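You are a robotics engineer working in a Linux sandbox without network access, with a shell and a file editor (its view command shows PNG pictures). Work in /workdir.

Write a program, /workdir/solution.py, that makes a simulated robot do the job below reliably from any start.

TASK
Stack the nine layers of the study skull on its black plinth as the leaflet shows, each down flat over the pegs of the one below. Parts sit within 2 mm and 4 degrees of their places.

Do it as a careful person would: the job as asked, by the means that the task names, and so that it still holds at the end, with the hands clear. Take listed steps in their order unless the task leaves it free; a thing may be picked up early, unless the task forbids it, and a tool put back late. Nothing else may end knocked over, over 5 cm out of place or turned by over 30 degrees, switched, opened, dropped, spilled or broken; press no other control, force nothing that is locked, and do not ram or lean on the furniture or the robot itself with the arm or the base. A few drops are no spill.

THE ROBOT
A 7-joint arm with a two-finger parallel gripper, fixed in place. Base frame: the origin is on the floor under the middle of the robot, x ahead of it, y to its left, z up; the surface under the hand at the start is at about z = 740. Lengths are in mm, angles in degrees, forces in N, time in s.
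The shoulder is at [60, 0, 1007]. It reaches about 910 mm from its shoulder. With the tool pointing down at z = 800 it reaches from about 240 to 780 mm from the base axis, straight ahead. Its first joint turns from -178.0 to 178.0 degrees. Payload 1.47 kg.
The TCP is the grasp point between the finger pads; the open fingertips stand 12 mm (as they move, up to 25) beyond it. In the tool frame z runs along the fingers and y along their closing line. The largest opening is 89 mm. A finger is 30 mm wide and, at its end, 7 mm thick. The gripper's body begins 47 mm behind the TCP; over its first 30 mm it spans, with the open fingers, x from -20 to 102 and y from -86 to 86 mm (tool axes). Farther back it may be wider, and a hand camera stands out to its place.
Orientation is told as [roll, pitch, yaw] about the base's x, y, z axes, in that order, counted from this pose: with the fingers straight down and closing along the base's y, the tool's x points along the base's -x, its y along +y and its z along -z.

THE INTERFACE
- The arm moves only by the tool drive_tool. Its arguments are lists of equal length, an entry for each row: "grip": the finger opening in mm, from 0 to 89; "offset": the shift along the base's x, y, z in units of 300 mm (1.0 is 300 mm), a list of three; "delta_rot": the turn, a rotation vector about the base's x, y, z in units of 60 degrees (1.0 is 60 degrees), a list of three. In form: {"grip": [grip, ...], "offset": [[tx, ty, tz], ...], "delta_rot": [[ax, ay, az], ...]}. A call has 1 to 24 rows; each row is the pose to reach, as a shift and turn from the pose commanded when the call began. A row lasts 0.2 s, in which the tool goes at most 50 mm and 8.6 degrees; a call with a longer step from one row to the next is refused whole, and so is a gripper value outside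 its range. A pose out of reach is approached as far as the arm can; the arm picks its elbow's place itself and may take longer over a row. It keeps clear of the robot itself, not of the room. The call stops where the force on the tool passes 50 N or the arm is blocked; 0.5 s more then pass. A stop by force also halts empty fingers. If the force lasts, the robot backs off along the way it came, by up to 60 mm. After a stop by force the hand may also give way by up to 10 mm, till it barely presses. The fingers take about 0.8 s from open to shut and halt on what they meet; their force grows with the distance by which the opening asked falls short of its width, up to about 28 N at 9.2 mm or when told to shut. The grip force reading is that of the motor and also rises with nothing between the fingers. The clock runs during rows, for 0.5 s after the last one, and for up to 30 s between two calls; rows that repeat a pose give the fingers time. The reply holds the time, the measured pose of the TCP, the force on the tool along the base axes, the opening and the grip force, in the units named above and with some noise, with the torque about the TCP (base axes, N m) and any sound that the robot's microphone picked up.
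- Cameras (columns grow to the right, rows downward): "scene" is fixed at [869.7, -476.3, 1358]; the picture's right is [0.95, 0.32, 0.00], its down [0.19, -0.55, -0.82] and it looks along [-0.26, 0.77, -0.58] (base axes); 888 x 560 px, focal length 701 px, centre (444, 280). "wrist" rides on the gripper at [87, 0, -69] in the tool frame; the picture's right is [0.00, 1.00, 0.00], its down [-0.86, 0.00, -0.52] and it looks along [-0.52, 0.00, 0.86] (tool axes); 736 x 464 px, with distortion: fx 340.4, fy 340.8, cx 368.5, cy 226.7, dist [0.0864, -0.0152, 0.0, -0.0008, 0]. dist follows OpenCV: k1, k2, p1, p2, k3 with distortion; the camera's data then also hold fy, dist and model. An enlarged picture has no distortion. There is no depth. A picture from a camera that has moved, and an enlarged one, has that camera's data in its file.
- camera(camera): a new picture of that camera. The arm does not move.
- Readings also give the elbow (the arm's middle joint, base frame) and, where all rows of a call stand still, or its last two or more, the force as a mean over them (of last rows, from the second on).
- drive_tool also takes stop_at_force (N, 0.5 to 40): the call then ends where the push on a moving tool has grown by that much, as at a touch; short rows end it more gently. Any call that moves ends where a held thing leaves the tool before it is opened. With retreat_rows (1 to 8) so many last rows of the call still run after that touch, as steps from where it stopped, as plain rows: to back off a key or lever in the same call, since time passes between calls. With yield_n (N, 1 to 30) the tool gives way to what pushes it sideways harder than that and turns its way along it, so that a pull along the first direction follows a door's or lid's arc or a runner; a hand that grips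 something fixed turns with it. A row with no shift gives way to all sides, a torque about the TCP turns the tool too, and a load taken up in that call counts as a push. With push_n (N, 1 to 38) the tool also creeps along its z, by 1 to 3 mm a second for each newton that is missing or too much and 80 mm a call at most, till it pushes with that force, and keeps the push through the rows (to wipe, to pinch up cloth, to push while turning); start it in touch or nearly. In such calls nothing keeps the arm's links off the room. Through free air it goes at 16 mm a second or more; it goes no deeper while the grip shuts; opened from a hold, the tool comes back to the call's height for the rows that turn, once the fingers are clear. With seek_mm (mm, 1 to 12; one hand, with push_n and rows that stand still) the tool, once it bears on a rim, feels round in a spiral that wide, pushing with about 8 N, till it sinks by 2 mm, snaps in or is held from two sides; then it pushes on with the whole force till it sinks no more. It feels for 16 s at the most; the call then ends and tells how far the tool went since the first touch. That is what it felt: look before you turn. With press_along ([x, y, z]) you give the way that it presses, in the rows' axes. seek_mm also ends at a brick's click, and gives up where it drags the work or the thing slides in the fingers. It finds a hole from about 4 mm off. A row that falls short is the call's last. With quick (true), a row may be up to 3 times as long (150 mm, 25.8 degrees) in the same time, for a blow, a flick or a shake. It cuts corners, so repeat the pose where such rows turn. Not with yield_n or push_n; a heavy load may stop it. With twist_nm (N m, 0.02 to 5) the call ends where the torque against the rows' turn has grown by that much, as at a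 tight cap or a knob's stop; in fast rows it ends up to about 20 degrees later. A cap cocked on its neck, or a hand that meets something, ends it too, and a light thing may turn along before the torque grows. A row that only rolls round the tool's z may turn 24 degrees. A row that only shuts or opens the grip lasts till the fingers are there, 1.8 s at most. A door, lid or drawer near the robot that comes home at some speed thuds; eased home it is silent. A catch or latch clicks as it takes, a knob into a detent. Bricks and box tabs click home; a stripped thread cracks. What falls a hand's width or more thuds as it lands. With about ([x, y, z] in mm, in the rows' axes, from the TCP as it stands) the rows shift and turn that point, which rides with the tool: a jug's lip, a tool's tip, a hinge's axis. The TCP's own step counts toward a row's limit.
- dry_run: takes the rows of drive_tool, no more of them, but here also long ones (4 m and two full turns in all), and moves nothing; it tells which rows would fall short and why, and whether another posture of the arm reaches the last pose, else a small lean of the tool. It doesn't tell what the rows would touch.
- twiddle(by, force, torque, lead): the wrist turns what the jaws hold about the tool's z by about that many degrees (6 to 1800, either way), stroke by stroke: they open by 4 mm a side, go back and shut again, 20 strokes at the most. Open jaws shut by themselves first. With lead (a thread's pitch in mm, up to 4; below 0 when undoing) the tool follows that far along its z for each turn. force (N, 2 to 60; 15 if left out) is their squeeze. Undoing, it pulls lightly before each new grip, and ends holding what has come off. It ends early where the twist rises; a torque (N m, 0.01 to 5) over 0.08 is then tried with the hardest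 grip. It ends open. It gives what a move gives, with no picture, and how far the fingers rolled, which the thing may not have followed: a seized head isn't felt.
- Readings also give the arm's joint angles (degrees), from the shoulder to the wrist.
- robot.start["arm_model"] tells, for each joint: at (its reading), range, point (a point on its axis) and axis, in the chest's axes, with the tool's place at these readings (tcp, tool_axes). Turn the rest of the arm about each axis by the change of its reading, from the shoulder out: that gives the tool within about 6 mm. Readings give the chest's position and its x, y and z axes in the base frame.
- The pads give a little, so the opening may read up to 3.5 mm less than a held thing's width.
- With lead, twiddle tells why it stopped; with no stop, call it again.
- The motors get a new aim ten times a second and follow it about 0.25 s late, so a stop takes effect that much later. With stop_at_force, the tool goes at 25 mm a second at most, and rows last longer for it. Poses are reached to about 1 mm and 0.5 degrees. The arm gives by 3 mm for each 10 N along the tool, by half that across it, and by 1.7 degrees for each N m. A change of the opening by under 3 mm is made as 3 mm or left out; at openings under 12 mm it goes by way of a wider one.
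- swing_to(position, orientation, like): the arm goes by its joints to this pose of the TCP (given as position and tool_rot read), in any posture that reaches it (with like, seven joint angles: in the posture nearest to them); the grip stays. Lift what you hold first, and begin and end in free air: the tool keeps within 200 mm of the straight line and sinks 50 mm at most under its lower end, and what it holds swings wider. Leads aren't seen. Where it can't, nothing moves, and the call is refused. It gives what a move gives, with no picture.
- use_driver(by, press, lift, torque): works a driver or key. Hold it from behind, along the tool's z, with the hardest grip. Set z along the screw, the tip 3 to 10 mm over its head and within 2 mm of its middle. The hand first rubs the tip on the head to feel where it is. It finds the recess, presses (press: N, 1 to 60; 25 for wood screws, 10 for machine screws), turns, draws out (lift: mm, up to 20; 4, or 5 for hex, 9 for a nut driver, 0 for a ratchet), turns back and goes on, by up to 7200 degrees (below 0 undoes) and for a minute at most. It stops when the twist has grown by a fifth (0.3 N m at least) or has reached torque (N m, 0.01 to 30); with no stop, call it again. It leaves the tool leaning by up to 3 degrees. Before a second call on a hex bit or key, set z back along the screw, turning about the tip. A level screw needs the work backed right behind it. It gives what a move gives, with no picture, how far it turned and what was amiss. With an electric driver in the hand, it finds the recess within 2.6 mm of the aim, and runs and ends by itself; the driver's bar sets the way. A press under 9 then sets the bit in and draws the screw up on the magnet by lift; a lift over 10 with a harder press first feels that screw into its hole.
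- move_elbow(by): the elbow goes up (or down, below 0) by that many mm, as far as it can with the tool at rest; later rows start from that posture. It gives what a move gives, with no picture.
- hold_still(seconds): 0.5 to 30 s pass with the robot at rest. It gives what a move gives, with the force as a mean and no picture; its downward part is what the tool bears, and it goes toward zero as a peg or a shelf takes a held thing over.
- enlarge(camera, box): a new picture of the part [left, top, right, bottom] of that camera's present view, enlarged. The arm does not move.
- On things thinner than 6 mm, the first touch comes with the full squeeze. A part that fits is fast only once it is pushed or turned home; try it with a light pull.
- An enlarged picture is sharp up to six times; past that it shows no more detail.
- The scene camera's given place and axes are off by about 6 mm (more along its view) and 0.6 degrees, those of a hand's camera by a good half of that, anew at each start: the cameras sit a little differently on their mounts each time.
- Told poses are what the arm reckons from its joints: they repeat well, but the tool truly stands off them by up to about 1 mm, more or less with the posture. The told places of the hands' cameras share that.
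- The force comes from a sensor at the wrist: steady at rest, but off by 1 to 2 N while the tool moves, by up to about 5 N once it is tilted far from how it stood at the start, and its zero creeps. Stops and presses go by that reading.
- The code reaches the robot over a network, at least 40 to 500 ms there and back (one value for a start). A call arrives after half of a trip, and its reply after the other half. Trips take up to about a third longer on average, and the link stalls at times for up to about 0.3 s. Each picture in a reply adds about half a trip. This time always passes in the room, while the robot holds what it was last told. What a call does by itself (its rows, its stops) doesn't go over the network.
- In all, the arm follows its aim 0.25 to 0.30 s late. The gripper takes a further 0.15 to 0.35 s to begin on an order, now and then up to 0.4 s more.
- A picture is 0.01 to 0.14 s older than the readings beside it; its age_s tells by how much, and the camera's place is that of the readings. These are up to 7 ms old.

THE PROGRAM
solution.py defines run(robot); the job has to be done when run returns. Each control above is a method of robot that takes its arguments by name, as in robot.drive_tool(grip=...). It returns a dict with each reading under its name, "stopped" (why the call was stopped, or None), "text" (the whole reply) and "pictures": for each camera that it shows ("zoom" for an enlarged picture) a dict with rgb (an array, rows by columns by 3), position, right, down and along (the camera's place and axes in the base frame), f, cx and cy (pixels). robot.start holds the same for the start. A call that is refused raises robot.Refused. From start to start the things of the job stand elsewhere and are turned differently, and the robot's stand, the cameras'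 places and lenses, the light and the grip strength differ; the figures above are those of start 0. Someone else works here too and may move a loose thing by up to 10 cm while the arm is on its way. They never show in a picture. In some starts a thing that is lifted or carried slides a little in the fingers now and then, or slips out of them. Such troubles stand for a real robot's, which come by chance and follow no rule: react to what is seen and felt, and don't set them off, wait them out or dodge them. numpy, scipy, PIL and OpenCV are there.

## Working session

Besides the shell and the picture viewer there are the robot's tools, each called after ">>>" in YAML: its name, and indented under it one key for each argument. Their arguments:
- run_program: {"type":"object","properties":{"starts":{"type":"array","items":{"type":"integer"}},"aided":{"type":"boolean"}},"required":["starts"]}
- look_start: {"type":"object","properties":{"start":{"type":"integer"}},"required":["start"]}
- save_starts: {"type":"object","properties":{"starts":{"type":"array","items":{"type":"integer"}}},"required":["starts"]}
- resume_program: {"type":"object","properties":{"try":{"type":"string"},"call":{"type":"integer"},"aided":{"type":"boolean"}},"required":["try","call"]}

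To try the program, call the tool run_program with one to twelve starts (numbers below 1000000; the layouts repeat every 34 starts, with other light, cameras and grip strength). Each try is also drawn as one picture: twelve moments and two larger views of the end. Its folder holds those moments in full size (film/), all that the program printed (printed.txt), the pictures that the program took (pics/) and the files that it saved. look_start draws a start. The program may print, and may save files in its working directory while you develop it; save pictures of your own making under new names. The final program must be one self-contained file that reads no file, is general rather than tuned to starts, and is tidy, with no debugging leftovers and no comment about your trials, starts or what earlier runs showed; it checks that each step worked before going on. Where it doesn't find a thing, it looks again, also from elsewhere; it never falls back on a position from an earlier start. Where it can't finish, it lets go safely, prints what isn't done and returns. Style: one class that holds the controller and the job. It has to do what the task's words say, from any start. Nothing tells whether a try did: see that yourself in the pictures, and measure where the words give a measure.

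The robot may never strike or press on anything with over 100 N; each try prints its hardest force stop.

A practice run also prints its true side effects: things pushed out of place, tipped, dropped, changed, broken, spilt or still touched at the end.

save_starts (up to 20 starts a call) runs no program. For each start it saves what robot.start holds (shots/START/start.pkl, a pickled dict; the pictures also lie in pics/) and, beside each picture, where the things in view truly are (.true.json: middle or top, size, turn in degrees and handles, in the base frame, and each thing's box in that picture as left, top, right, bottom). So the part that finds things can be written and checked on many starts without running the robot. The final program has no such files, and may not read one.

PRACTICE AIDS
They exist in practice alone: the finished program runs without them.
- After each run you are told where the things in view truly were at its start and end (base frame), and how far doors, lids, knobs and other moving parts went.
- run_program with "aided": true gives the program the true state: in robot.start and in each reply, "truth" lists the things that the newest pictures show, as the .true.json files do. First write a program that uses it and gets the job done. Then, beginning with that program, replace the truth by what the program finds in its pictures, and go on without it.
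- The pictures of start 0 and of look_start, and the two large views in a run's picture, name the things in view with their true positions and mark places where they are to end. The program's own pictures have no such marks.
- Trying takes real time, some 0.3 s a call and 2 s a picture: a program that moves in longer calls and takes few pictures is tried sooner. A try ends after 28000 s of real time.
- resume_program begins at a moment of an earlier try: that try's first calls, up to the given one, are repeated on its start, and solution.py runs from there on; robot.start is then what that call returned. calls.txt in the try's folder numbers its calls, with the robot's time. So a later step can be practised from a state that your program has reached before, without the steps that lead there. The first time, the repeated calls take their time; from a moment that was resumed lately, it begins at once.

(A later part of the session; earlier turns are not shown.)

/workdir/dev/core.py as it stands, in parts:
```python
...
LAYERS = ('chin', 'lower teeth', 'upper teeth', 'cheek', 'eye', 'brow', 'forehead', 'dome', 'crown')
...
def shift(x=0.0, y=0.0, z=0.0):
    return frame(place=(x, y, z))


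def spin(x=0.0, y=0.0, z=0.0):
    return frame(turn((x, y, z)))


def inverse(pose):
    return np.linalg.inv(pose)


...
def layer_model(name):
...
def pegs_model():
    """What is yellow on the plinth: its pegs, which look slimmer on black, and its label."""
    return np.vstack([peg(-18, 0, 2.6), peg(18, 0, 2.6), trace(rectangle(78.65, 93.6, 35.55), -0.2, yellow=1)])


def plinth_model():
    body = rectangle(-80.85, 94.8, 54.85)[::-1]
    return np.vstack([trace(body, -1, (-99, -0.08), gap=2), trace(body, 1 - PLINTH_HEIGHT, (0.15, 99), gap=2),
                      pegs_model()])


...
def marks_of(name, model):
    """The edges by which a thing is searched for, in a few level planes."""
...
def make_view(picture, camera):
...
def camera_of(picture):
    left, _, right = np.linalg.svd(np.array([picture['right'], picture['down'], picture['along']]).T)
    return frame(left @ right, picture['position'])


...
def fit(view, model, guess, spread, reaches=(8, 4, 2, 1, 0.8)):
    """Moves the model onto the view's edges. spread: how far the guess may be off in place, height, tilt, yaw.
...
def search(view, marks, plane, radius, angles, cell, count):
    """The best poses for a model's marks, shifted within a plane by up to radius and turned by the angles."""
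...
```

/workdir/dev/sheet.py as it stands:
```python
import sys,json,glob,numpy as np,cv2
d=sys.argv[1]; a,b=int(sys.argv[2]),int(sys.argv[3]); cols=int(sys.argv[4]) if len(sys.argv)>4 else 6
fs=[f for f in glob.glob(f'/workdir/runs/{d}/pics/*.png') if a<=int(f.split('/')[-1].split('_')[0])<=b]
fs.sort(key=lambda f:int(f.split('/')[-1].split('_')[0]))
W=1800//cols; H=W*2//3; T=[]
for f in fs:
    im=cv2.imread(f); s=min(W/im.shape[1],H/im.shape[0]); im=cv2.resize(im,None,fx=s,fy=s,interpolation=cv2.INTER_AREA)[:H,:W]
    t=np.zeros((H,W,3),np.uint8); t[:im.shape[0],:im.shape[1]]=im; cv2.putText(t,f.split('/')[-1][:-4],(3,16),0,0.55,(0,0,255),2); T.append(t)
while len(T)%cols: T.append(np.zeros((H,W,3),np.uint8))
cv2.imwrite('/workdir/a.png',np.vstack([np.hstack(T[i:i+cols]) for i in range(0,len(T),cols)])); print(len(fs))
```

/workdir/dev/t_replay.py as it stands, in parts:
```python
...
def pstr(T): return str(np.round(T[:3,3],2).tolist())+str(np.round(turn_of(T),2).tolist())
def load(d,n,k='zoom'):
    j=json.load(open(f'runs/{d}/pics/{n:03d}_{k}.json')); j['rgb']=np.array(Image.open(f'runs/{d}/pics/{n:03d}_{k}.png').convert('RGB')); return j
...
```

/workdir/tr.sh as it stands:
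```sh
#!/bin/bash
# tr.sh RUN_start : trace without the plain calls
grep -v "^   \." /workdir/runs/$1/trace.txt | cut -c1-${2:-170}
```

```bash
cd /workdir && ./tr.sh 036_start254 | head -120; cat dev/t_bias3.py
```

```text
SURVEY {'plint': 0.81}
SURVEY {'plint': 0.75, 'chin': 0.73, 'lower': 0.98, 'upper': 0.96, 'cheek': 0.97, 'eye': 1.0, 'brow': 0.9, 'foreh': 0.98, 'dome': 0.82, 'crown': 1.0}
SURVEY {'plint': 0.77, 'chin': 0.93, 'lower': 0.98, 'upper': 0.96, 'cheek': 0.97, 'eye': 1.0, 'brow': 0.9, 'foreh': 0.98, 'dome': 0.82, 'crown': 1.0}
LEAFLET [651.25, 443.47, 751.69][27.18, -55.32, 47.96]
 M 0 sight eye sup 0.98 sc 0.98 vs guess [-1.58, -2.02, -0.25][-0.85, -0.09, -0.09] z 747.90 tilt 5.78
 M 1 sight eye sup 0.99 sc 0.99 vs guess [0.09, 0.3, -0.15][0.04, 0.19, 0.02] z 747.72 tilt 5.70
 M 2 sight eye sup 0.99 sc 0.99 vs guess [1.59, -1.21, 0.14][0.35, -0.06, 0.04] z 748.01 tilt 5.37
 M 3 sight eye sup 0.99 sc 0.99 vs guess [-1.98, -0.48, 0.08][-0.26, -0.31, -0.04] z 748.09 tilt 5.70
 M 4 sight eye sup 0.99 sc 0.99 vs guess [1.18, -1.08, -0.24][0.35, 0.02, -0.03] z 747.99 tilt 5.36
MOUNT [-0.62, -0.52, -0.0][-0.17, 0.05, 0.53]
 M 5 calibrate_height plinth sup 0.85 sc 0.85 vs guess [-0.34, -3.12, -0.23][0.06, -0.02, -0.7] z 759.72 tilt 0.06
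MOUNT [-0.62, -0.52, 3.72][-0.17, 0.05, 0.53]
PICK chin
 M 6 sight chin sup 0.98 sc 0.98 vs guess [-2.06, 0.07, -2.34][-0.09, 0.09, -0.55] z 747.34 tilt 0.20
 HOLD x 22 pitch 0 open 86 cost 0.0 firm True direct True r/roll [510.  35.]
 feel_down left 8.64 xy [ 0.4 -0.9]
TIPS 1.64 True
 feel_down left -0.48 xy [-0.38  0.15]
 M 7 measure_held chin sup 0.97 sc 0.83 vs guess [-0.3, 0.37, 0.1][-0.07, -0.1, 0.14] z 816.00 tilt 0.27
 M 8 sight_top pegs sup 0.98 sc 0.73 vs guess [-0.94, 0.61, 0.17][-0.1, -0.0, -0.19] z 756.17 tilt 0.10
 M 9 measure_held chin sup 0.98 sc 0.83 vs guess [0.33, -0.36, 0.17][-0.03, 0.0, -0.05] z 767.35 tilt 0.31
 feel_down left 7.56 xy [0.02 0.52]
 M 10 match_on_pegs chin sup 0.96 sc 0.96 vs guess [-0.64, 0.12, -0.0][0.0, 0.0, -0.15] z 756.00 tilt 0.00
 M 11 is_seated chin sup 0.96 sc 0.96 vs guess [-0.43, 0.14, -0.83][0.15, -0.1, -0.15] z 755.17 tilt 0.18
 M 12 is_seated plinth sup 0.82 sc 0.75 vs guess [0.11, -0.03, -0.0][0.0, -0.0, 0.34] z 755.99 tilt 0.00
 SEATED chin True [-0.11, 0.03, 0.0][-0.0, 0.0, -0.34] trim [0. 0. 0.]
PICK lower teeth
 M 13 sight lower teeth sup 1.00 sc 0.87 vs guess [2.42, 0.45, -2.13][-0.04, 0.13, -0.49] z 747.32 tilt 0.24
 HOLD x -16.5 pitch 0 open 18 cost 5.1 firm True direct True r/roll [594. -21.]
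 feel_down left -0.1 xy [0.21 0.1 ]
 M 14 measure_held lower teeth sup 0.94 sc 0.65 vs guess [0.47, -0.44, -0.16][0.16, 0.07, 0.55] z 827.38 tilt 0.43
 M 15 sight_top chin sup 0.98 sc 0.98 vs guess [0.69, -1.69, -0.72][0.03, 0.14, -0.21] z 755.28 tilt 0.15
 M 16 measure_held lower teeth sup 0.98 sc 0.68 vs guess [-0.25, 0.07, 0.41][-0.0, 0.03, 0.0] z 777.31 tilt 0.12
 feel_down left 8.5 xy [ 0.09 -0.08]
 M 17 match_on_pegs lower teeth sup 0.97 sc 0.97 vs guess [-0.83, 1.62, -0.01][-0.0, 0.0, 0.45] z 767.19 tilt 0.00
 M 18 is_seated lower teeth sup 0.98 sc 0.98 vs guess [-0.65, 1.6, -0.59][-0.11, 0.09, 0.43] z 766.61 tilt 0.14
 M 19 is_seated plinth sup 0.82 sc 0.67 vs guess [0.31, -0.61, -0.0][0.0, -0.0, -0.06] z 755.99 tilt 0.00
 SEATED lower teeth True [-0.31, 0.6, 0.0][-0.0, 0.0, 0.06] trim [-0.03 -0.01  0.  ]
PICK upper teeth
 M 20 sight upper teeth sup 0.98 sc 0.66 vs guess [1.75, -1.55, -2.98][-0.09, -0.12, -0.59] z 747.67 tilt 0.19
 HOLD x -14 pitch 8 open 20 cost 8.0 firm True direct True r/roll [735.  34.]
 feel_down left 0.49 xy [-0.09  0.22]
 M 21 measure_held upper teeth sup 0.92 sc 0.46 vs guess [-0.0, 0.1, -0.08][-0.14, 0.07, 0.14] z 837.36 tilt 0.32
 M 22 sight_top lower teeth sup 0.93 sc 0.93 vs guess [-1.01, 1.65, -0.07][-0.05, 0.1, 0.42] z 767.13 tilt 0.11
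 M 23 measure_held upper teeth sup 0.94 sc 0.48 vs guess [0.06, 0.3, 0.25][0.05, 0.01, -0.02] z 788.85 tilt 0.22
 feel_down left 8.13 xy [0.34 0.03]
 M 24 match_on_pegs upper teeth sup 0.95 sc 0.95 vs guess [-0.52, 0.54, -0.01][0.0, 0.0, -0.05] z 778.39 tilt 0.00
 M 25 is_seated upper teeth sup 0.96 sc 0.96 vs guess [-0.41, 0.52, -0.47][-0.1, 0.14, -0.07] z 777.93 tilt 0.17
 M 26 is_seated plinth sup 0.83 sc 0.61 vs guess [0.67, -0.66, -0.0][-0.0, -0.0, 0.0] z 755.99 tilt 0.00
 SEATED upper teeth True [-0.67, 0.66, 0.0][0.0, 0.0, -0.0] trim [0.06 0.17 0.  ]
PICK cheek
 M 27 sight cheek sup 0.98 sc 0.76 vs guess [0.84, -0.9, -3.39][-0.23, -0.4, -0.73] z 747.48 tilt 0.09
 HOLD x -4 pitch 0 open 22 cost 0.0 firm True direct True r/roll [679.  25.]
 feel_down left 0.81 xy [-0.76  0.3 ]
 M 28 measure_held cheek sup 0.88 sc 0.52 vs guess [-0.49, -0.75, -0.16][-0.05, 0.22, 0.02] z 848.81 tilt 0.45
 M 29 sight_top upper teeth sup 0.90 sc 0.84 vs guess [-0.34, -0.42, -0.52][-0.01, 0.06, -0.09] z 777.88 tilt 0.06
 M 30 measure_held cheek sup 0.95 sc 0.57 vs guess [0.26, 0.57, -0.03][0.03, -0.07, -0.01] z 799.81 tilt 0.05
 feel_down left 7.6 xy [ 0.35 -0.25]
 M 31 match_on_pegs cheek sup 0.98 sc 0.98 vs guess [-0.38, -0.44, -0.01][-0.0, 0.0, -0.1] z 789.59 tilt 0.00
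 M 32 is_seated cheek sup 0.98 sc 0.98 vs guess [-0.28, -0.47, -0.5][-0.18, 0.02, -0.11] z 789.10 tilt 0.18
 M 33 is_seated plinth sup 0.80 sc 0.49 vs guess [0.75, 0.81, -0.0][-0.0, -0.0, 0.11] z 755.99 tilt 0.00
 SEATED cheek True [-0.75, -0.79, 0.0][0.0, 0.0, -0.11] trim [-0.14 -0.03 -0.03]
NUDGE cheek
 M 34 match_on_pegs cheek sup 0.93 sc 0.72 vs guess [-0.1, -0.39, -0.01][0.0, 0.0, -0.11] z 789.59 tilt 0.00
 feel_down left 0.2 xy [0.28 0.48]
 nudged by [0.54, 1.69, 0.19][0.4, 0.0, -0.11]
 M 35 match_on_pegs cheek sup 0.98 sc 0.98 vs guess [-0.35, 0.21, -0.01][-0.0, 0.0, -0.04] z 789.59 tilt 0.00
 M 36 is_seated cheek sup 0.99 sc 0.99 vs guess [-0.23, 0.19, -0.5][-0.18, -0.01, -0.05] z 789.10 tilt 0.18
 M 37 is_seated plinth sup 0.77 sc 0.49 vs guess [0.2, -1.3, -0.0][-0.0, -0.0, 0.17] z 755.99 tilt 0.00
 SEATED cheek True [-0.19, 1.33, 0.0][0.0, 0.0, -0.17] trim [-0.36  0.21 -0.03]
NUDGE cheek
 M 38 match_on_pegs cheek sup 0.88 sc 0.67 vs guess [-0.2, 0.13, -0.01][0.0, 0.0, -0.09] z 789.59 tilt 0.00
 feel_down left -0.3 xy [ 0.29 -0.44]
 nudged by [0.41, -0.94, -0.01][0.0, 0.0, 0.41]
 M 39 match_on_pegs cheek sup 0.98 sc 0.98 vs guess [-0.26, 0.51, -0.01][-0.0, 0.0, -0.13] z 789.59 tilt 0.00
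 M 40 is_seated cheek sup 0.98 sc 0.98 vs guess [-0.15, 0.48, -0.49][-0.22, 0.01, -0.14] z 789.11 tilt 0.22
 M 41 is_seated plinth sup 0.79 sc 0.47 vs guess [-0.55, -0.82, -0.0][-0.0, -0.0, -0.14] z 755.99 tilt 0.00
 SEATED cheek True [0.55, 0.79, 0.0][0.0, 0.0, 0.14] trim [-0.36  0.21 -0.03]
PICK eye
 M 42 sight eye sup 0.99 sc 0.85 vs guess [-0.74, 2.03, -3.59][-0.22, 0.18, -0.51] z 744.21 tilt 5.52
 HOLD x -12 pitch 0 open 24 cost 0.0 firm True direct True r/roll [364.  -6.]
 feel_down left 0.12 xy [-0.28 -0.3 ]
 M 43 measure_held eye sup 0.83 sc 0.55 vs guess [-0.2, 0.45, -0.22][-0.04, 0.06, -0.15] z 859.43 tilt 0.21
 M 44 sight_top cheek sup 0.96 sc 0.89 vs guess [1.28, 0.35, -0.44][-0.03, 0.09, 0.14] z 789.16 tilt 0.10
 M 45 measure_held eye sup 0.88 sc 0.58 vs guess [0.1, 0.32, 0.06][0.1, 0.05, -0.02] z 811.27 tilt 0.24
   T moved cheek [593.0, 316.0, 799.0] -137.0 -> [595.0, 317.0, 799.0] -137.0 0
 feel_down left 7.73 xy [0.04 0.14]
 M 46 match_on_pegs eye sup 0.93 sc 0.93 vs guess [-0.79, -0.59, -0.01][-0.0, 0.0, 0.17] z 800.79 tilt 0.00
 M 47 is_seated eye sup 0.93 sc 0.93 vs guess [-0.71, -0.62, -0.43][-0.17, 0.2, 0.15] z 800.37 tilt 0.26
 M 48 is_seated plinth sup 0.82 sc 0.50 vs guess [0.3, 0.26, -0.0][-0.0, -0.0, -0.3] z 755.99 tilt 0.00
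 SEATED eye True [-0.29, -0.26, 0.0][0.0, 0.0, 0.3] trim [-0.36  0.21 -0.03]
PICK brow
 M 49 sight brow sup 0.96 sc 0.82 vs guess [-0.58, -3.31, -4.07][-0.43, -0.03, -0.65] z 747.55 tilt 0.14
 HOLD x 0 pitch 0 open 24 cost 0.0 firm True direct True r/roll [602.  76.]
 feel_down left 0.15 xy [-0.39  0.11]
 M 50 measure_held brow sup 0.77 sc 0.50 vs guess [0.02, -0.24, -0.08][-0.03, 0.12, -0.02] z 871.56 tilt 0.32
 M 51 sight_top eye sup 0.86 sc 0.86 vs guess [-0.69, -1.07, -0.48][-0.08, 0.1, 0.15] z 800.32 tilt 0.13
 M 52 measure_held brow sup 0.78 sc 0.51 vs guess [-0.52, 0.6, -0.08][-0.14, 0.09, 0.03] z 821.99 tilt 0.22
 feel_down left 7.73 xy [0.41 0.13]
 M 53 match_on_pegs brow sup 0.86 sc 0.86 vs guess [-0.19, -0.24, -0.01][0.0, 0.0, -0.33] z 811.99 tilt 0.00
 M 54 is_seated brow sup 0.86 sc 0.86 vs guess [-0.03, -0.27, -0.55][-0.04, 0.2, -0.35] z 811.45 tilt 0.20
 M 55 is_seated plinth sup 0.77 sc 0.45 vs guess [-0.18, 0.79, -0.0][-0.0, -0.0, 0.08] z 755.99 tilt 0.00
 SEATED brow True [0.18, -0.78, 0.0][0.0, 0.0, -0.08] trim [-0.45  0.29 -0.03]
PICK forehead
 M 56 sight forehead sup 0.98 sc 0.84 vs guess [2.49, -3.03, 0.2][-0.24, 0.22, -0.7] z 747.55 tilt 0.25
 HOLD x -14 pitch 0 open 24 cost 0.0 firm True direct True r/roll [653.   6.]
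 feel_down left 0.18 xy [-0.01 -0.44]
 M 57 measure_held forehead sup 0.98 sc 0.60 vs guess [-0.47, -0.96, 0.05][0.08, -0.24, -0.35] z 882.15 tilt 0.25
 M 58 sight_top brow sup 0.84 sc 0.84 vs guess [1.21, -1.26, -0.45][0.02, 0.11, -0.37] z 811.55 tilt 0.11
 M 59 measure_held forehead sup 0.94 sc 0.58 vs guess [-0.16, 0.05, 0.16][0.11, -0.01, -0.09] z 834.74 tilt 0.31
 feel_down left 7.89 xy [0.6  0.13]
 M 60 match_on_pegs forehead sup 1.00 sc 1.00 vs guess [-0.76, 2.04, -0.0][0.0, 0.0, 0.48] z 823.20 tilt 0.00
 M 61 is_seated forehead sup 1.00 sc 1.00 vs guess [-0.54, 2.08, -0.6][0.24, -0.05, 0.48] z 822.60 tilt 0.24
 M 62 is_seated plinth sup 0.86 sc 0.56 vs guess [0.59, -0.24, -0.0][0.0, -0.0, -0.33] z 756.00 tilt 0.00
 SEATED forehead True [-0.59, 0.23, 0.0][-0.0, 0.0, 0.33] trim [-0.4   0.52 -0.03]
PICK dome
 M 63 sight dome sup 0.98 sc 0.90 vs guess [2.66, -4.12, 0.51][-0.72, 0.57, -0.46] z 746.13 tilt 8.94
 HOLD x 9.3 pitch 0 open 18 cost 6.1 firm True direct True r/roll [534.  22.]
 feel_down left 0.33 xy [ 0.15 -0.21]
 M 64 measure_held dome sup 0.97 sc 0.56 vs guess [0.15, -0.65, 0.36][0.04, -0.06, -0.56] z 893.43 tilt 0.29
import sys,glob,pickle,re,numpy as np
sys.path.insert(0,'dev')
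from core import *
C=dict(zip(LAYERS,(8.5,11.5,-4.2,2.2,-11.7,0,-14,.2,-4.2)))
H=np.array([11.2*(i+1) for i in range(8)]+[112.])
rows=[]
for d in sorted(sum((glob.glob(f'runs/{n}_*') for n in sys.argv[1:]),[])):
    try:
        if 'All nine' not in open(d+'/printed.txt').read(): continue
        rec=pickle.load(open(d+'/rec.pkl','rb'))
    except Exception as e: continue
    tr=open(d+'/trace.txt').read(); m={}
    for n,x,y in re.findall(r'SEATED (.*?) True \[(.*?), (.*?),',tr): m[n]=(float(x),float(y))
    e=[]
    for i,n in enumerate(LAYERS):
        k=[k for k,r in enumerate(rec) if r['who']=='match_on_pegs' and r['name']==n][-1]
        T=rec[k]['truth']; p=T['plinth']
        P=shift(*p['centre'][:2])@spin(z=p['yaw']-90)@shift(-7)
        e.append(apply(inverse(P@seat(i)@shift(C[n])),T[n]['centre'])[:2])
    view=heading((inverse(P)@rec[k]['tool'])[:3,0]); az=heading(P[:3,3]-[60,0,0]); 
    r=np.array(e)-np.array([m[n] for n in LAYERS]); b,a=np.polyfit(H,r,1)
    mo=re.findall(r'MOUNT (.*)',tr)[-1]
    print(d[5:],'view',round(view),'r',round(np.hypot(*P[:2,3])),'a',a.round(1),'slope*100',(100*b).round(1),'crown',(r[8]-a-b*112).round(1),mo)
    rows.append((r,np.cos(np.radians(view)),b*100,apply(spin(z=heading(P[:3,0])-az),[*(b*100),0])[:2]))
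R=np.array([r[0] for r in rows]); S=np.array([r[1] for r in rows]); B=np.array([r[2] for r in rows])
R0=R-R[:,:3].mean(1,keepdims=True)
print('mean',R.mean(0).round(2).tolist())
for s in (1,-1):
    k=S*s>0; print(s,k.sum(),R[k].mean(0).round(2).tolist(),'slope',B[k].mean(0).round(2),B[k].std(0).round(2))
print('radial frame',np.mean([r[3] for r in rows],0).round(2),np.std([r[3] for r in rows],0).round(2))
```

```bash
cd /workdir && python3 dev/sheet.py 035_start250 27 140 8
```

```text
26
```

View /workdir/a.png

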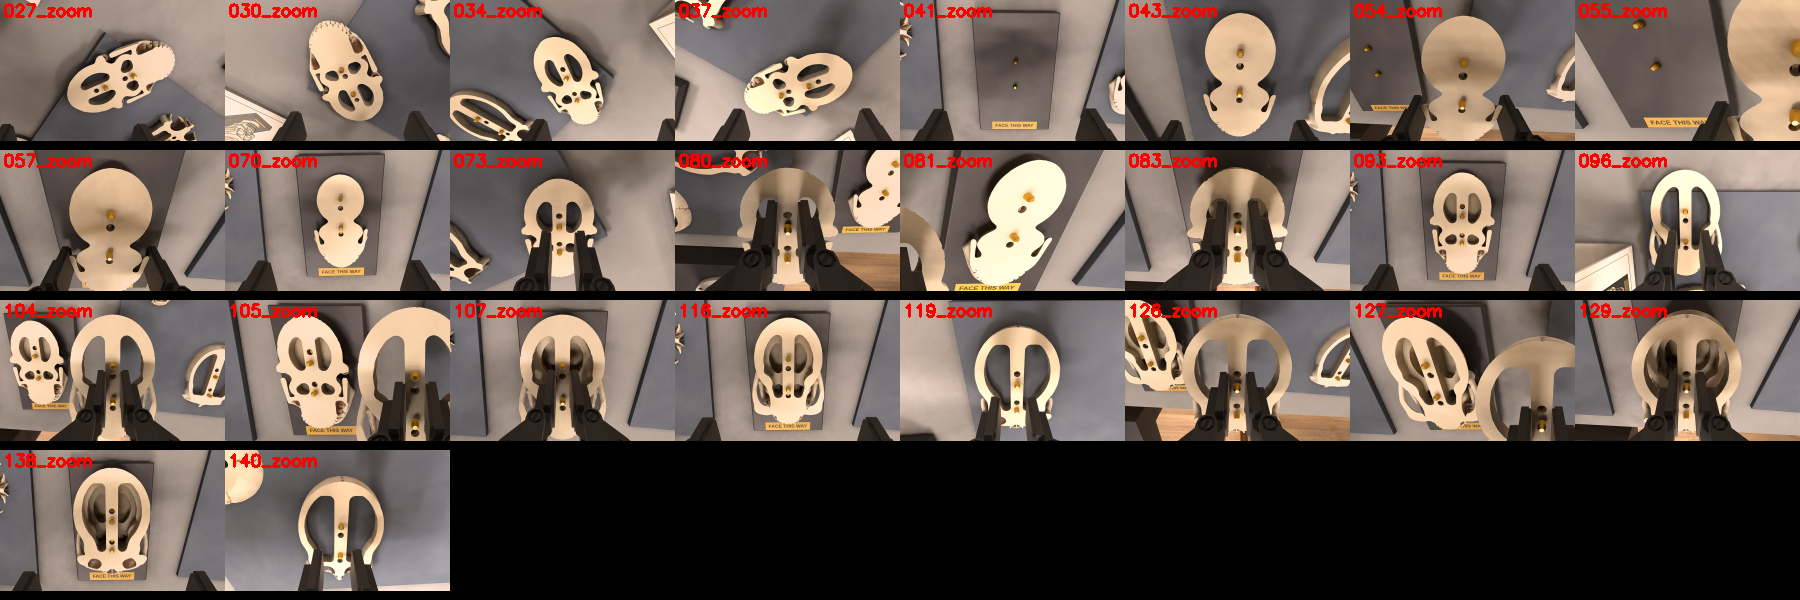

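```bash
cd /workdir && paste runs/035_start250/calls.txt runs/036_start250/calls.txt | awk '{print $1,$2,substr($4,1,3),"|",$6,substr($8,1,3)}' | sed -n 25,225p | column -c 200
```

```text
bash: column: command not found
```

```bash
cd /workdir && sed -n 41,72p runs/035_start250/calls.txt | tr '\n' ';'; echo; grep -n "" runs/036_start250/trace.txt | sed -n 50,95p | cut -c1-230; cat dev/t_replay.py
```

```text
41 95.6 s enlarge;42 97.8 s drive_tool;43 97.9 s enlarge;44 99.4 s drive_tool;45 102.1 s drive_tool;46 103.3 s drive_tool;47 118.7 s drive_tool;48 120.0 s drive_tool;49 122.2 s drive_tool;50 124.0 s drive_tool;51 125.9 s drive_tool;52 128.1 s drive_tool;53 128.2 s enlarge;54 133.0 s drive_tool;55 133.1 s enlarge;56 134.7 s drive_tool;57 138.3 s drive_tool;58 139.6 s drive_tool;59 141.4 s drive_tool;60 144.8 s drive_tool;61 145.0 s enlarge;62 145.2 s enlarge;63 147.5 s drive_tool;64 147.6 s enlarge;65 149.2 s drive_tool;66 152.4 s drive_tool;67 154.3 s drive_tool;68 156.6 s drive_tool;69 157.8 s drive_tool;70 159.7 s drive_tool;71 161.9 s drive_tool;72 162.0 s enlarge;
50: M 9 measure_held chin sup 0.98 sc 0.83 vs guess [0.2, 0.06, 0.01][-0.01, 0.08, 0.12] z 767.50 tilt 0.38
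51:   . 43 drive 4 98.1 [346.7, -229.4, 789.4] [-0.4, -0.1, -176.2] F [-0.1, 0.0, -0.4] w 71.5 ff 28.1 q [-37, 1, -2, 150, 1, 29, -43]  mean force: [-0.09, -0.04, -0.42]
52:   . 44 drive 19 101.4 [346.6, -228.8, 777.3] [0.2, -0.1, -176.1] F [-0.5, -0.2, 0.2] w 71.5 ff 27.3 q [-36, 3, -2, 150, 0, 26, -42] stopped in row 13: the force on the tool changed by as much as was asked; the commanded pose n
53: feel_down left 7.55 xy [-0.26  0.34]
54:   . 45 drive 1 102.8 [346.6, -228.8, 777.3] [0.2, -0.1, -176.1] F [-0.3, -0.1, 0.1] w 85.5 ff 0.0 q [-36, 3, -2, 150, 0, 26, -42]  mean force: [-0.21, -0.12, 0.11]
55:   . 46 drive 8 105.1 [347.0, -229.1, 803.5] [0.2, 0.0, -176.1] F [-0.2, 0.0, 0.1] w 85.5 ff 0.1 q [-36, -1, -2, 150, 0, 32, -42]  mean force: [-0.2, -0.05, 0.2]
56:   . 47 drive 1 106.7 [346.9, -229.1, 803.4] [0.2, 0.0, -176.1] F [-0.2, 0.0, 0.1] w 0.0 ff 22.6 q [-36, -1, -2, 150, 0, 32, -42]  mean force: [-0.16, -0.02, 0.1]
57:   . 48 drive 1 108.5 [346.9, -229.1, 803.4] [0.2, -0.1, -176.1] F [-0.1, -0.1, 0.1] w 88.9 ff 0.1 q [-36, -1, -2, 150, 0, 32, -42]  mean force: [-0.16, -0.02, 0.11]
58:   . 49 drive 8 110.8 [373.7, -227.9, 886.5] [-0.5, 10.1, -176.1] F [0.0, -0.3, 0.3] w 88.9 ff 0.1 q [-34, -14, -5, 148, 10, 39, -50]  mean force: [-0.02, -0.27, 0.06]
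59: M 10 match_on_pegs chin sup 0.96 sc 0.96 vs guess [-0.09, -0.27, -0.0][0.0, 0.0, -0.04] z 756.00 tilt 0.00
60: M 11 is_seated chin sup 0.95 sc 0.95 vs guess [0.04, -0.25, -0.53][0.2, -0.01, -0.04] z 755.47 tilt 0.20
61: M 12 is_seated plinth sup 0.89 sc 0.81 vs guess [0.33, -0.11, -0.0][-0.0, 0.0, 0.2] z 755.99 tilt 0.00
62: SEATED chin True [-0.33, 0.11, 0.0][0.0, -0.0, -0.2] trim [0. 0. 0.]
63:PICK lower teeth
64:   . 51 drive 15 115.9 [576.2, -61.4, 817.3] [0.4, -0.4, -121.3] F [-0.1, -0.2, 0.1] w 17.7 ff 0.0 q [-15, 21, 9, 116, -6, 43, -62]  mean force: [-0.12, -0.03, 0.19]
65: M 13 sight lower teeth sup 0.99 sc 0.57 vs guess [-0.99, -3.27, 1.49][-0.12, 0.59, 0.11] z 747.88 tilt 0.11
66: HOLD x -16.5 pitch 0 open 18 cost 5.1 firm True direct True r/roll [516.  65.]
67:   . 53 drive 4 117.6 [572.6, -59.1, 792.2] [0.1, -0.1, -121.3] F [-0.1, 0.0, 0.1] w 17.7 ff 0.1 q [-15, 23, 9, 118, -6, 39, -61]  mean force: [0.08, -0.06, 0.09]
68:   . 54 drive 15 121.2 [572.9, -59.7, 777.1] [0.1, -0.1, -121.3] F [-0.1, 0.0, 0.2] w 17.7 ff 0.0 q [-15, 25, 8, 118, -6, 37, -61]  mean force: [-0.1, -0.01, 0.1]
69: feel_down left 0.02 xy [-0.26 -0.19]
70:   . 55 drive 1 122.5 [572.8, -60.2, 776.9] [0.1, 0.2, -121.3] F [0.0, 0.0, 0.3] w 14.8 ff 28.0 q [-15, 25, 9, 118, -6, 37, -62]  mean force: [0.0, 0.03, 0.19]
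71:   . 56 drive 6 124.3 [573.0, -60.0, 792.1] [0.1, 0.2, -121.3] F [-0.1, 0.1, -0.6] w 14.8 ff 27.7 q [-15, 24, 9, 118, -5, 39, -62]  mean force: [0.03, 0.06, -0.58]
72:   . 57 drive 14 127.8 [387.3, -111.5, 856.8] [-0.1, 0.2, -175.8] F [0.0, 0.0, -0.5] w 14.8 ff 28.4 q [-19, -14, 0, 151, 0, 42, -23]  mean force: [0.06, 0.01, -0.63]
73: M 14 measure_held lower teeth sup 0.81 sc 0.29 vs guess [0.36, 0.32, -0.23][0.12, -0.06, 0.41] z 827.56 tilt 0.03
74: M 15 sight_top chin sup 0.99 sc 0.99 vs guess [0.39, -0.42, -0.38][-0.01, -0.04, -0.12] z 755.62 tilt 0.04
75:   . 60 drive 7 130.3 [395.7, -225.8, 806.9] [0.1, -0.1, -176.4] F [0.0, 0.0, -0.3] w 14.8 ff 27.2 q [-26, 4, -8, 142, 1, 34, -38]  mean force: [-0.06, 0.09, -0.4]
76: M 16 measure_held lower teeth sup 0.95 sc 0.34 vs guess [0.32, 0.63, 0.32][-0.11, 0.02, 0.04] z 778.06 tilt 0.27
77:   . 62 drive 4 132.0 [395.1, -224.8, 807.0] [-0.3, 0.5, -176.3] F [0.1, 0.0, -0.5] w 14.8 ff 28.1 q [-26, 4, -8, 142, 2, 33, -39]  mean force: [0.09, -0.02, -0.48]
78:   . 63 drive 19 135.4 [395.6, -225.0, 795.9] [0.2, 0.3, -176.3] F [0.2, -0.1, 0.4] w 14.8 ff 27.8 q [-26, 6, -8, 143, 2, 31, -39] stopped in row 14: the force on the tool changed by as much as was asked; the commanded pose now
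79: feel_down left 8.17 xy [ 0.26 -0.  ]
80:   . 64 drive 1 136.6 [395.6, -225.0, 795.9] [0.2, 0.3, -176.3] F [-0.1, 0.0, 0.2] w 18.5 ff 0.1 q [-26, 6, -8, 143, 2, 31, -39]  mean force: [-0.03, 0.0, 0.25]
81:   . 65 drive 8 138.8 [395.2, -224.7, 822.3] [0.2, 0.3, -176.3] F [0.0, 0.1, 0.1] w 18.5 ff 0.1 q [-25, 2, -8, 142, 0, 36, -38]  mean force: [-0.05, 0.14, 0.12]
82:   . 66 drive 1 140.1 [395.2, -224.7, 822.3] [0.2, 0.3, -176.3] F [0.1, 0.0, 0.0] w 0.0 ff 21.1 q [-25, 2, -8, 142, 0, 36, -38]  mean force: [0.01, 0.07, 0.13]
83:   . 67 drive 1 141.7 [395.2, -224.7, 822.3] [0.2, 0.3, -176.3] F [-0.1, 0.1, 0.1] w 88.9 ff 0.0 q [-25, 2, -8, 142, 0, 36, -38]  mean force: [0.02, 0.07, 0.14]
84:   . 68 drive 8 143.9 [374.0, -227.9, 896.6] [-0.1, 9.9, -176.2] F [0.0, -0.2, 0.3] w 88.9 ff 0.0 q [-27, -15, -12, 147, 6, 41, -46]  mean force: [0.0, -0.25, 0.24]
85: M 17 match_on_pegs lower teeth sup 0.96 sc 0.96 vs guess [-0.28, -0.3, -0.0][0.0, 0.0, 0.19] z 767.20 tilt 0.00
86: M 18 is_seated lower teeth sup 0.96 sc 0.96 vs guess [-0.22, -0.29, -0.2][0.07, 0.06, 0.19] z 767.00 tilt 0.10
87: M 19 is_seated plinth sup 0.89 sc 0.73 vs guess [0.39, 0.31, 0.0][-0.0, 0.0, 0.08] z 756.00 tilt 0.00
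88: SEATED lower teeth True [-0.39, -0.29, -0.0][0.0, -0.0, -0.08] trim [-0.1  -0.03  0.  ]
89:PICK upper teeth
90:   . 70 drive 22 150.5 [583.6, -543.9, 815.6] [0.3, 15.2, 89.2] F [0.2, 0.2, 0.3] w 19.5 ff 0.0 q [-34, 67, -24, 44, 11, 61, 45]  mean force: [0.24, 0.21, 0.25]
91: M 20 sight upper teeth sup 0.97 sc 0.66 vs guess [-3.41, -0.84, 5.44][-0.09, 0.95, -0.39] z 747.44 tilt 0.10
92: HOLD x -14 pitch 16 open 20 cost 16.0 firm True direct True r/roll [757. -45.]
93:   . 72 drive 4 152.2 [584.1, -545.7, 794.1] [-0.2, 16.0, 88.6] F [0.3, 0.3, 0.3] w 19.5 ff 0.0 q [-33, 68, -24, 46, 11, 57, 46]  mean force: [0.26, 0.05, 0.36]
94:   . 73 drive 15 155.9 [584.6, -545.9, 779.8] [-0.2, 16.0, 88.6] F [0.2, 0.1, 0.5] w 19.5 ff 0.0 q [-33, 69, -23, 46, 11, 56, 46]  mean force: [0.15, 0.02, 0.4]
95: feel_down left 0.5 xy [0.18 0.36]
import sys,json,glob,pickle,numpy as np
sys.path.insert(0,'dev')
from core import *
from PIL import Image
def pstr(T): return str(np.round(T[:3,3],2).tolist())+str(np.round(turn_of(T),2).tolist())
def load(d,n,k='zoom'):
    j=json.load(open(f'runs/{d}/pics/{n:03d}_{k}.json')); j['rgb']=np.array(Image.open(f'runs/{d}/pics/{n:03d}_{k}.png').convert('RGB')); return j
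if __name__=='__main__':
    d='028_start216'
    for n in (98,103,112,113,115,126,135,138,147,158,161): 
        j=load(d,n); C=camera_of(j); print(n,np.round(C[:3,3],1),round(heading(C[:3,0]),2),j['age_s'])
    P=shift(361,-228,756)@spin(z=-86-90)@shift(-7)
    M={n:layer_model(n) for n in LAYERS}; M.update(plinth=plinth_model(),pegs=pegs_model())
    def m(n,name,g,sp=(10,10,8,15)):
        j=load(d,n); v=make_view(j,camera_of(j)); gs=[g]+search(v,marks_of(name,M[name]),g,30,range(-20,21,4),1.5,2)
        f=max((fit(v,M[name],p,sp) for p in gs),key=lambda f:f.score*f.support); print(n,name,f'{f.support:.2f} {f.score:.2f}',pstr(inverse(P)@f.pose)); return f
    m(98,'plinth',shift(z=4)@P); m(113,'pegs',shift(z=4)@P); m(113,'plinth',shift(z=4)@P)
    m(115,'chin',shift(z=15)@P); m(126,'chin',shift(z=4)@P); m(126,'plinth',shift(z=4)@P)
    m(136,'chin',shift(z=4)@P); m(138,'lower teeth',shift(z=15)@P@seat(1)); m(147,'lower teeth',shift(z=4)@P@seat(1)); m(147,'plinth',shift(z=4)@P)
    m(159,'lower teeth',shift(z=4)@P@seat(1)); m(161,'upper teeth',shift(z=15)@P@seat(2)); m(170,'upper teeth',shift(z=4)@P@seat(2)); m(170,'plinth',shift(z=4)@P); m(183,'upper teeth',shift(z=4)@P@seat(2));
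    L=shift(558,-84,752)@spin(z=-31-90)@shift(-11.5)
    for n in (83,85,88,92,94): m(n,'lower teeth',L)
```

```bash
cd /workdir && ls runs/035_start250/pics/*.png | xargs -n1 basename | tr '\n' ' ' | sed 's/_zoom.png//g'; echo; grep -n enlarge runs/035_start250/calls.txt | cut -d: -f1 | tr '\n' ' '; cat > dev/t_r2.py <<'E'
from t_replay import *
d='035_start250'
P=shift(361,-228,756)@spin(z=-86-90)@shift(-7)
M={n:layer_model(n) for n in LAYERS}; M.update(plinth=plinth_model(),pegs=pegs_model())
def m(n,name,g,sp=(10,10,8,15)):
    j=load(d,n); v=make_view(j,camera_of(j)); gs=[g]+search(v,marks_of(name,M[name]),g,30,range(-20,21,4),1.5,2)
    f=max((fit(v,M[name],p,sp) for p in gs),key=lambda f:f.score*f.support); print(n,name,f'{f.support:.2f} {f.score:.2f}',pstr(inverse(P)@f.pose),'age',j['age_s']); return f
m(41,'plinth',P); m(55,'pegs',P); m(55,'plinth',P); m(57,'chin',shift(z=11)@P); m(70,'plinth',P); m(70,'chin',P); m(81,'chin',P)
for n in (93,116,138): m(n,'plinth',P)
E
cd /workdir && python3 dev/t_r2.py
```

```text
000_scene.png 000_wrist.png 005 008 011 014 018 022 025 027 030 034 037 041 043 054 055 057 070 073 080 081 083 093 096 104 105 107 116 119 126 127 129 138 140 147 148 150 159 162 168 169 172 180 184 190 191 194 202 206 216 222 223 225 234 240 246 247 256 258 260 
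4 6 8 10 13 16 18 20 22 25 27 30 32 40 41 43 53 55 61 62 64 72 74 81 82 84 92 94 100 101 103 111 113 119 120 122 130 132 138 139 141 149 152 158 159 161 169 172 181 187 188 190 198 203 209 210 218 220 222 41 plinth 0.90 0.90 [2.86, -0.29, -1.69][-0.43, -0.53, 0.21] age 0.037
55 pegs 0.78 0.78 [1.63, 2.1, 1.5][-0.65, 0.3, -0.31] age 0.03
55 plinth 0.63 0.48 [1.91, 1.76, 0.69][-0.33, -0.07, -0.08] age 0.03
57 chin 0.98 0.98 [2.05, 1.04, 10.54][-0.21, -0.19, -0.19] age 0.024
70 plinth 0.81 0.81 [-6.32, 4.86, -1.69][-0.41, -0.4, 1.01] age 0.018
70 chin 0.95 0.95 [-6.03, 4.81, -2.09][-0.13, -0.45, 1.35] age 0.018
81 chin 0.99 0.99 [-5.8, 5.13, -1.87][-0.35, -0.52, 1.22] age 0.033
93 plinth 0.77 0.77 [-6.43, 4.69, -1.63][-0.44, -0.4, 1.0] age 0.028
116 plinth 0.76 0.76 [-6.25, 4.73, -1.67][-0.37, -0.39, 0.99] age 0.035
138 plinth 0.76 0.76 [-6.31, 4.58, -1.53][-0.36, -0.41, 1.0] age 0.033
```

```bash
cd /workdir && ls runs/035_start250/film && python3 - <<'E'
import cv2,glob,numpy as np
fs=sorted(glob.glob('runs/035_start250/film/*.png'))[:12]
ims=[cv2.imread(f) for f in fs]; print(ims[0].shape)
T=[]
for a,b,f in zip(ims[:-1],ims[1:],fs[1:]):
    if a.shape!=b.shape: continue
    d=np.clip(128+3*(b.astype(int)-a),0,255).astype(np.uint8); h,w=d.shape[:2]
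    d=d[int(h*.4):,int(w*.33):int(w*.85)]; d=cv2.resize(d,(450,330)); cv2.putText(d,f.split('/')[-1],(3,16),0,0.55,(0,0,255),2); T.append(d)
while len(T)%4: T.append(T[0]*0)
cv2.imwrite('a.png',np.vstack([np.hstack(T[i:i+4]) for i in range(0,len(T),4)]))
E
```

```text
00_0s.png
01_26s.png
02_50s.png
03_76s.png
04_93s.png
05_133s.png
06_158s.png
07_204s.png
08_243s.png
09_306s.png
10_364s.png
11_443s.png
(400, 640, 3)
```

View /workdir/a.png

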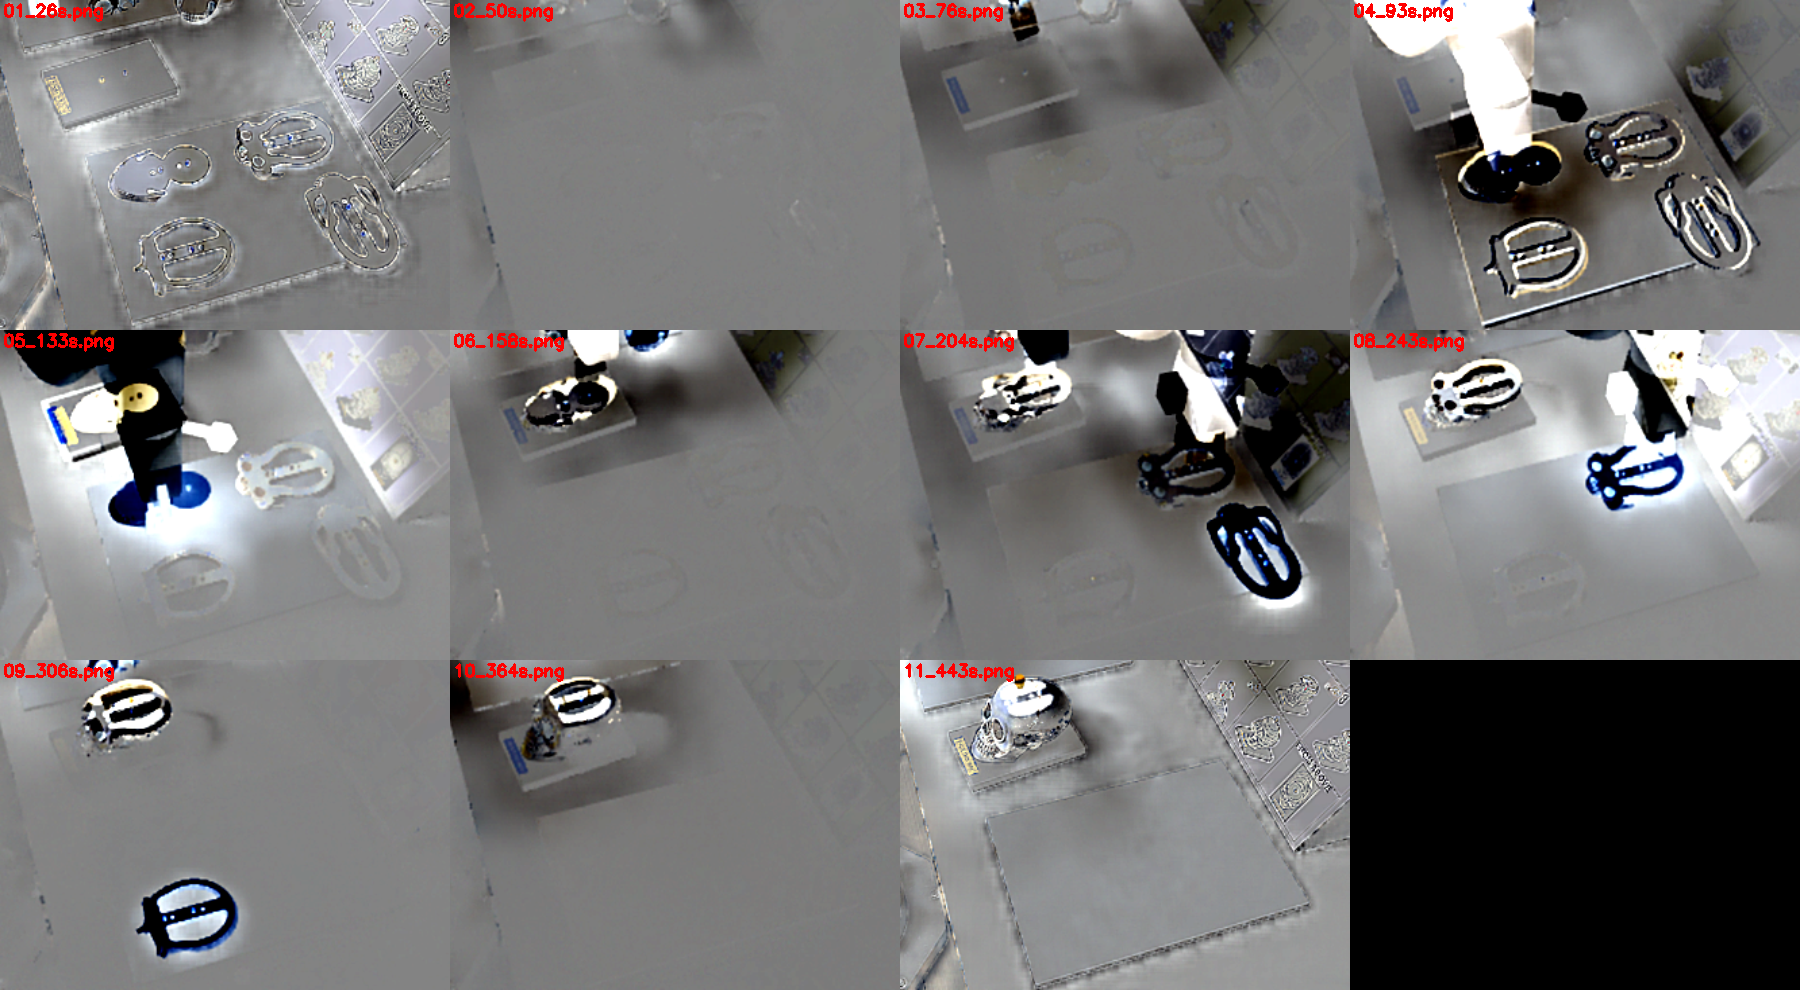

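```bash
cd /workdir && sed -n 28,41p runs/035_start250/calls.txt | tr '\n' ';'; echo; sed -n 1,50p runs/036_start250/trace.txt | cut -c1-250 | tail -24; cp solution.py /tmp/dev_solution.py; cat > solution.py <<'E'
def run(robot):
    print(' | '.join(l for l in robot.start['text'].split('\n') if not l.startswith(('chest','elbow','joints allow'))))
E
```

```text
28 76.1 s drive_tool;29 77.3 s drive_tool;30 77.4 s enlarge;31 80.6 s drive_tool;32 80.7 s enlarge;33 82.2 s drive_tool;34 87.3 s drive_tool;35 88.5 s drive_tool;36 89.2 s drive_tool;37 91.2 s drive_tool;38 93.0 s drive_tool;39 95.3 s drive_tool;40 95.4 s enlarge;41 95.6 s enlarge;
   . 26 drive 18 68.7 [560.3, -71.2, 828.6] [-0.1, 0.0, -52.9] F [0.1, -0.1, -0.1] w 88.9 ff 0.1 q [-24, 18, 17, 119, -8, 44, -130]  mean force: [0.23, -0.1, 0.07]
 M 4 sight lower teeth sup 0.98 sc 0.98 vs guess [-2.64, 4.38, -0.05][0.5, -0.37, -0.03] z 746.41 tilt 0.55
MOUNT [2.75, -0.5, 0.0][-0.31, 0.45, -0.07]
   . 28 drive 22 74.0 [372.7, -223.8, 891.1] [0.0, 10.0, -176.8] F [0.0, -0.2, 0.0] w 88.9 ff 0.1 q [-39, -15, 1, 148, 11, 40, -49]  
   . 29 drive 3 75.2 [373.2, -224.1, 888.7] [0.0, 10.0, -175.4] F [0.1, -0.1, 0.3] w 88.9 ff 0.0 q [-39, -14, 1, 148, 11, 39, -51]  mean force: [0.19, -0.11, 0.15]
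 M 5 calibrate_height plinth sup 0.90 sc 0.90 vs guess [-0.55, 3.57, -3.28][-0.07, 0.01, -0.4] z 754.66 tilt 0.07
MOUNT [2.75, -0.5, -1.34][-0.31, 0.45, -0.07]
PICK chin
   . 31 drive 12 78.5 [365.0, -402.7, 808.8] [-1.9, -1.2, 177.7] F [-0.1, 0.0, 0.1] w 86.1 ff 0.0 q [-46, 21, -7, 118, 4, 44, -54]  mean force: [-0.15, 0.05, 0.06]
 M 6 sight chin sup 0.99 sc 0.99 vs guess [-1.69, 4.36, 2.37][2.02, 1.29, 0.26] z 747.67 tilt 0.10
 HOLD x 22 pitch 0 open 86 cost 0.0 firm True direct True r/roll [507.  51.]
   . 33 drive 4 80.2 [365.3, -405.0, 783.7] [0.0, 0.1, 178.2] F [-0.1, 0.1, 0.1] w 86.1 ff 0.1 q [-46, 23, -7, 120, 4, 37, -54]  mean force: [0.15, 0.02, 0.18]
   . 34 drive 22 85.5 [365.6, -404.9, 760.6] [0.0, 0.1, 178.2] F [-0.2, 0.1, 0.7] w 86.1 ff 0.2 q [-47, 26, -6, 120, 5, 34, -55] stopped in row 22: the force on the tool changed by as much as was asked; the commanded pose now lies on the row's line, 
 feel_down left 6.71 xy [0.3 0.1]
TIPS -0.29 True
   . 35 drive 9 87.9 [365.0, -404.4, 768.8] [0.0, 0.1, 178.2] F [0.2, 0.1, 0.0] w 86.1 ff 0.1 q [-47, 25, -6, 120, 5, 35, -55]  mean force: [0.09, 0.14, 0.11]
 feel_down left 0.04 xy [-0.33  0.6 ]
   . 36 drive 1 89.9 [365.0, -404.4, 769.0] [0.0, 0.1, 177.9] F [0.1, 0.0, 0.2] w 71.5 ff 27.9 q [-46, 25, -6, 120, 5, 35, -54]  mean force: [0.14, 0.08, 0.2]
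   . 37 drive 6 91.7 [364.5, -404.4, 784.1] [0.0, 0.1, 177.9] F [0.0, -0.1, -0.5] w 71.5 ff 28.1 q [-46, 23, -7, 120, 4, 37, -54]  mean force: [-0.02, -0.02, -0.58]
   . 38 drive 8 94.0 [355.1, -343.1, 836.7] [-0.1, 0.0, -175.8] F [-0.1, 0.1, -0.6] w 71.5 ff 27.6 q [-43, 8, -6, 131, 1, 41, -54]  mean force: [-0.11, 0.14, -0.52]
 M 7 measure_held chin sup 0.96 sc 0.82 vs guess [0.06, -0.03, 0.17][0.01, -0.11, -0.1] z 815.51 tilt 0.13
 M 8 sight_top pegs sup 0.98 sc 0.71 vs guess [-0.28, 0.69, 0.58][0.0, 0.04, -0.18] z 756.58 tilt 0.04
   . 41 drive 7 96.5 [346.8, -229.4, 788.6] [0.3, 0.2, -176.0] F [0.0, 0.1, -0.5] w 71.5 ff 27.5 q [-37, 1, -2, 150, 0, 28, -43]  mean force: [0.05, 0.07, -0.53]
 M 9 measure_held chin sup 0.98 sc 0.83 vs guess [0.2, 0.06, 0.01][-0.01, 0.08, 0.12] z 767.50 tilt 0.38
```

>>> resume_program:
  try: "035_start250"
  call: 34

```text
start 250: the program ran to its end; ended at 87 s after 0 calls; force stops 0; side effects: ls board1 is still touched; picture: runs/037_start250/film.png
truly, at the start (base frame, mm): skull plinth middle [361.0, -228.0, 751.0], turned -86.0 degrees; chin layer middle [379.0, -405.0, 757.0], turned -92.0 degrees; lower teeth layer middle [558.0, -84.0, 757.0], turned -31.0 degrees; upper teeth layer middle [584.0, -544.0, 757.0], turned 179.0 degrees; cheek layer middle [555.0, -411.0, 757.0], turned -92.0 degrees; eye layer middle [418.0, -24.0, 757.0], turned -5.0 degrees; brow layer middle [371.0, -523.0, 757.0], turned -92.0 degrees; forehead layer middle [606.0, 130.0, 754.0], turned -93.0 degrees; dome layer middle [308.0, 59.0, 756.0], turned -90.0 degrees; crown layer middle [415.0, 164.0, 754.0], turned -71.0 degrees; layer board middle [465.0, -467.0, 744.0], turned -92.0 degrees; skull board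 middle [430.0, 0.0, 744.0], turned -90.0 degrees
truly, at the end (base frame, mm): skull plinth middle [361.0, -228.0, 751.0], turned -86.0 degrees; chin layer middle [379.0, -405.0, 757.0], turned -92.0 degrees; lower teeth layer middle [558.0, -84.0, 757.0], turned -31.0 degrees; upper teeth layer middle [584.0, -544.0, 757.0], turned 179.0 degrees; cheek layer middle [555.0, -411.0, 757.0], turned -92.0 degrees; brow layer middle [371.0, -523.0, 757.0], turned -92.0 degrees; forehead layer middle [606.0, 130.0, 754.0], turned -93.0 degrees; dome layer middle [308.0, 59.0, 756.0], turned -90.0 degrees; crown layer middle [415.0, 164.0, 754.0], turned -71.0 degrees; layer board middle [465.0, -467.0, 744.0], turned -92.0 degrees; skull leaflet middle [767.0, -315.0, 873.0], turned -93.0 degrees; skull board middle [430.0, 0.0, 744.0], turned -90.0 degrees
clock: 87.3 | position: [365.4, -405.2, 760.7] | tool_rot: [0.0, 0.3, 178.0] | force: [-0.9, 1.0, 3.6] | wrist_torque: [0.02, 0.07, 0.01] | gripper_width: 86.3 | finger_force: 1.3 | joint angles: [-46.8, 26.0, -6.3, 120.1, 5.3, 34.0, -54.8]
```

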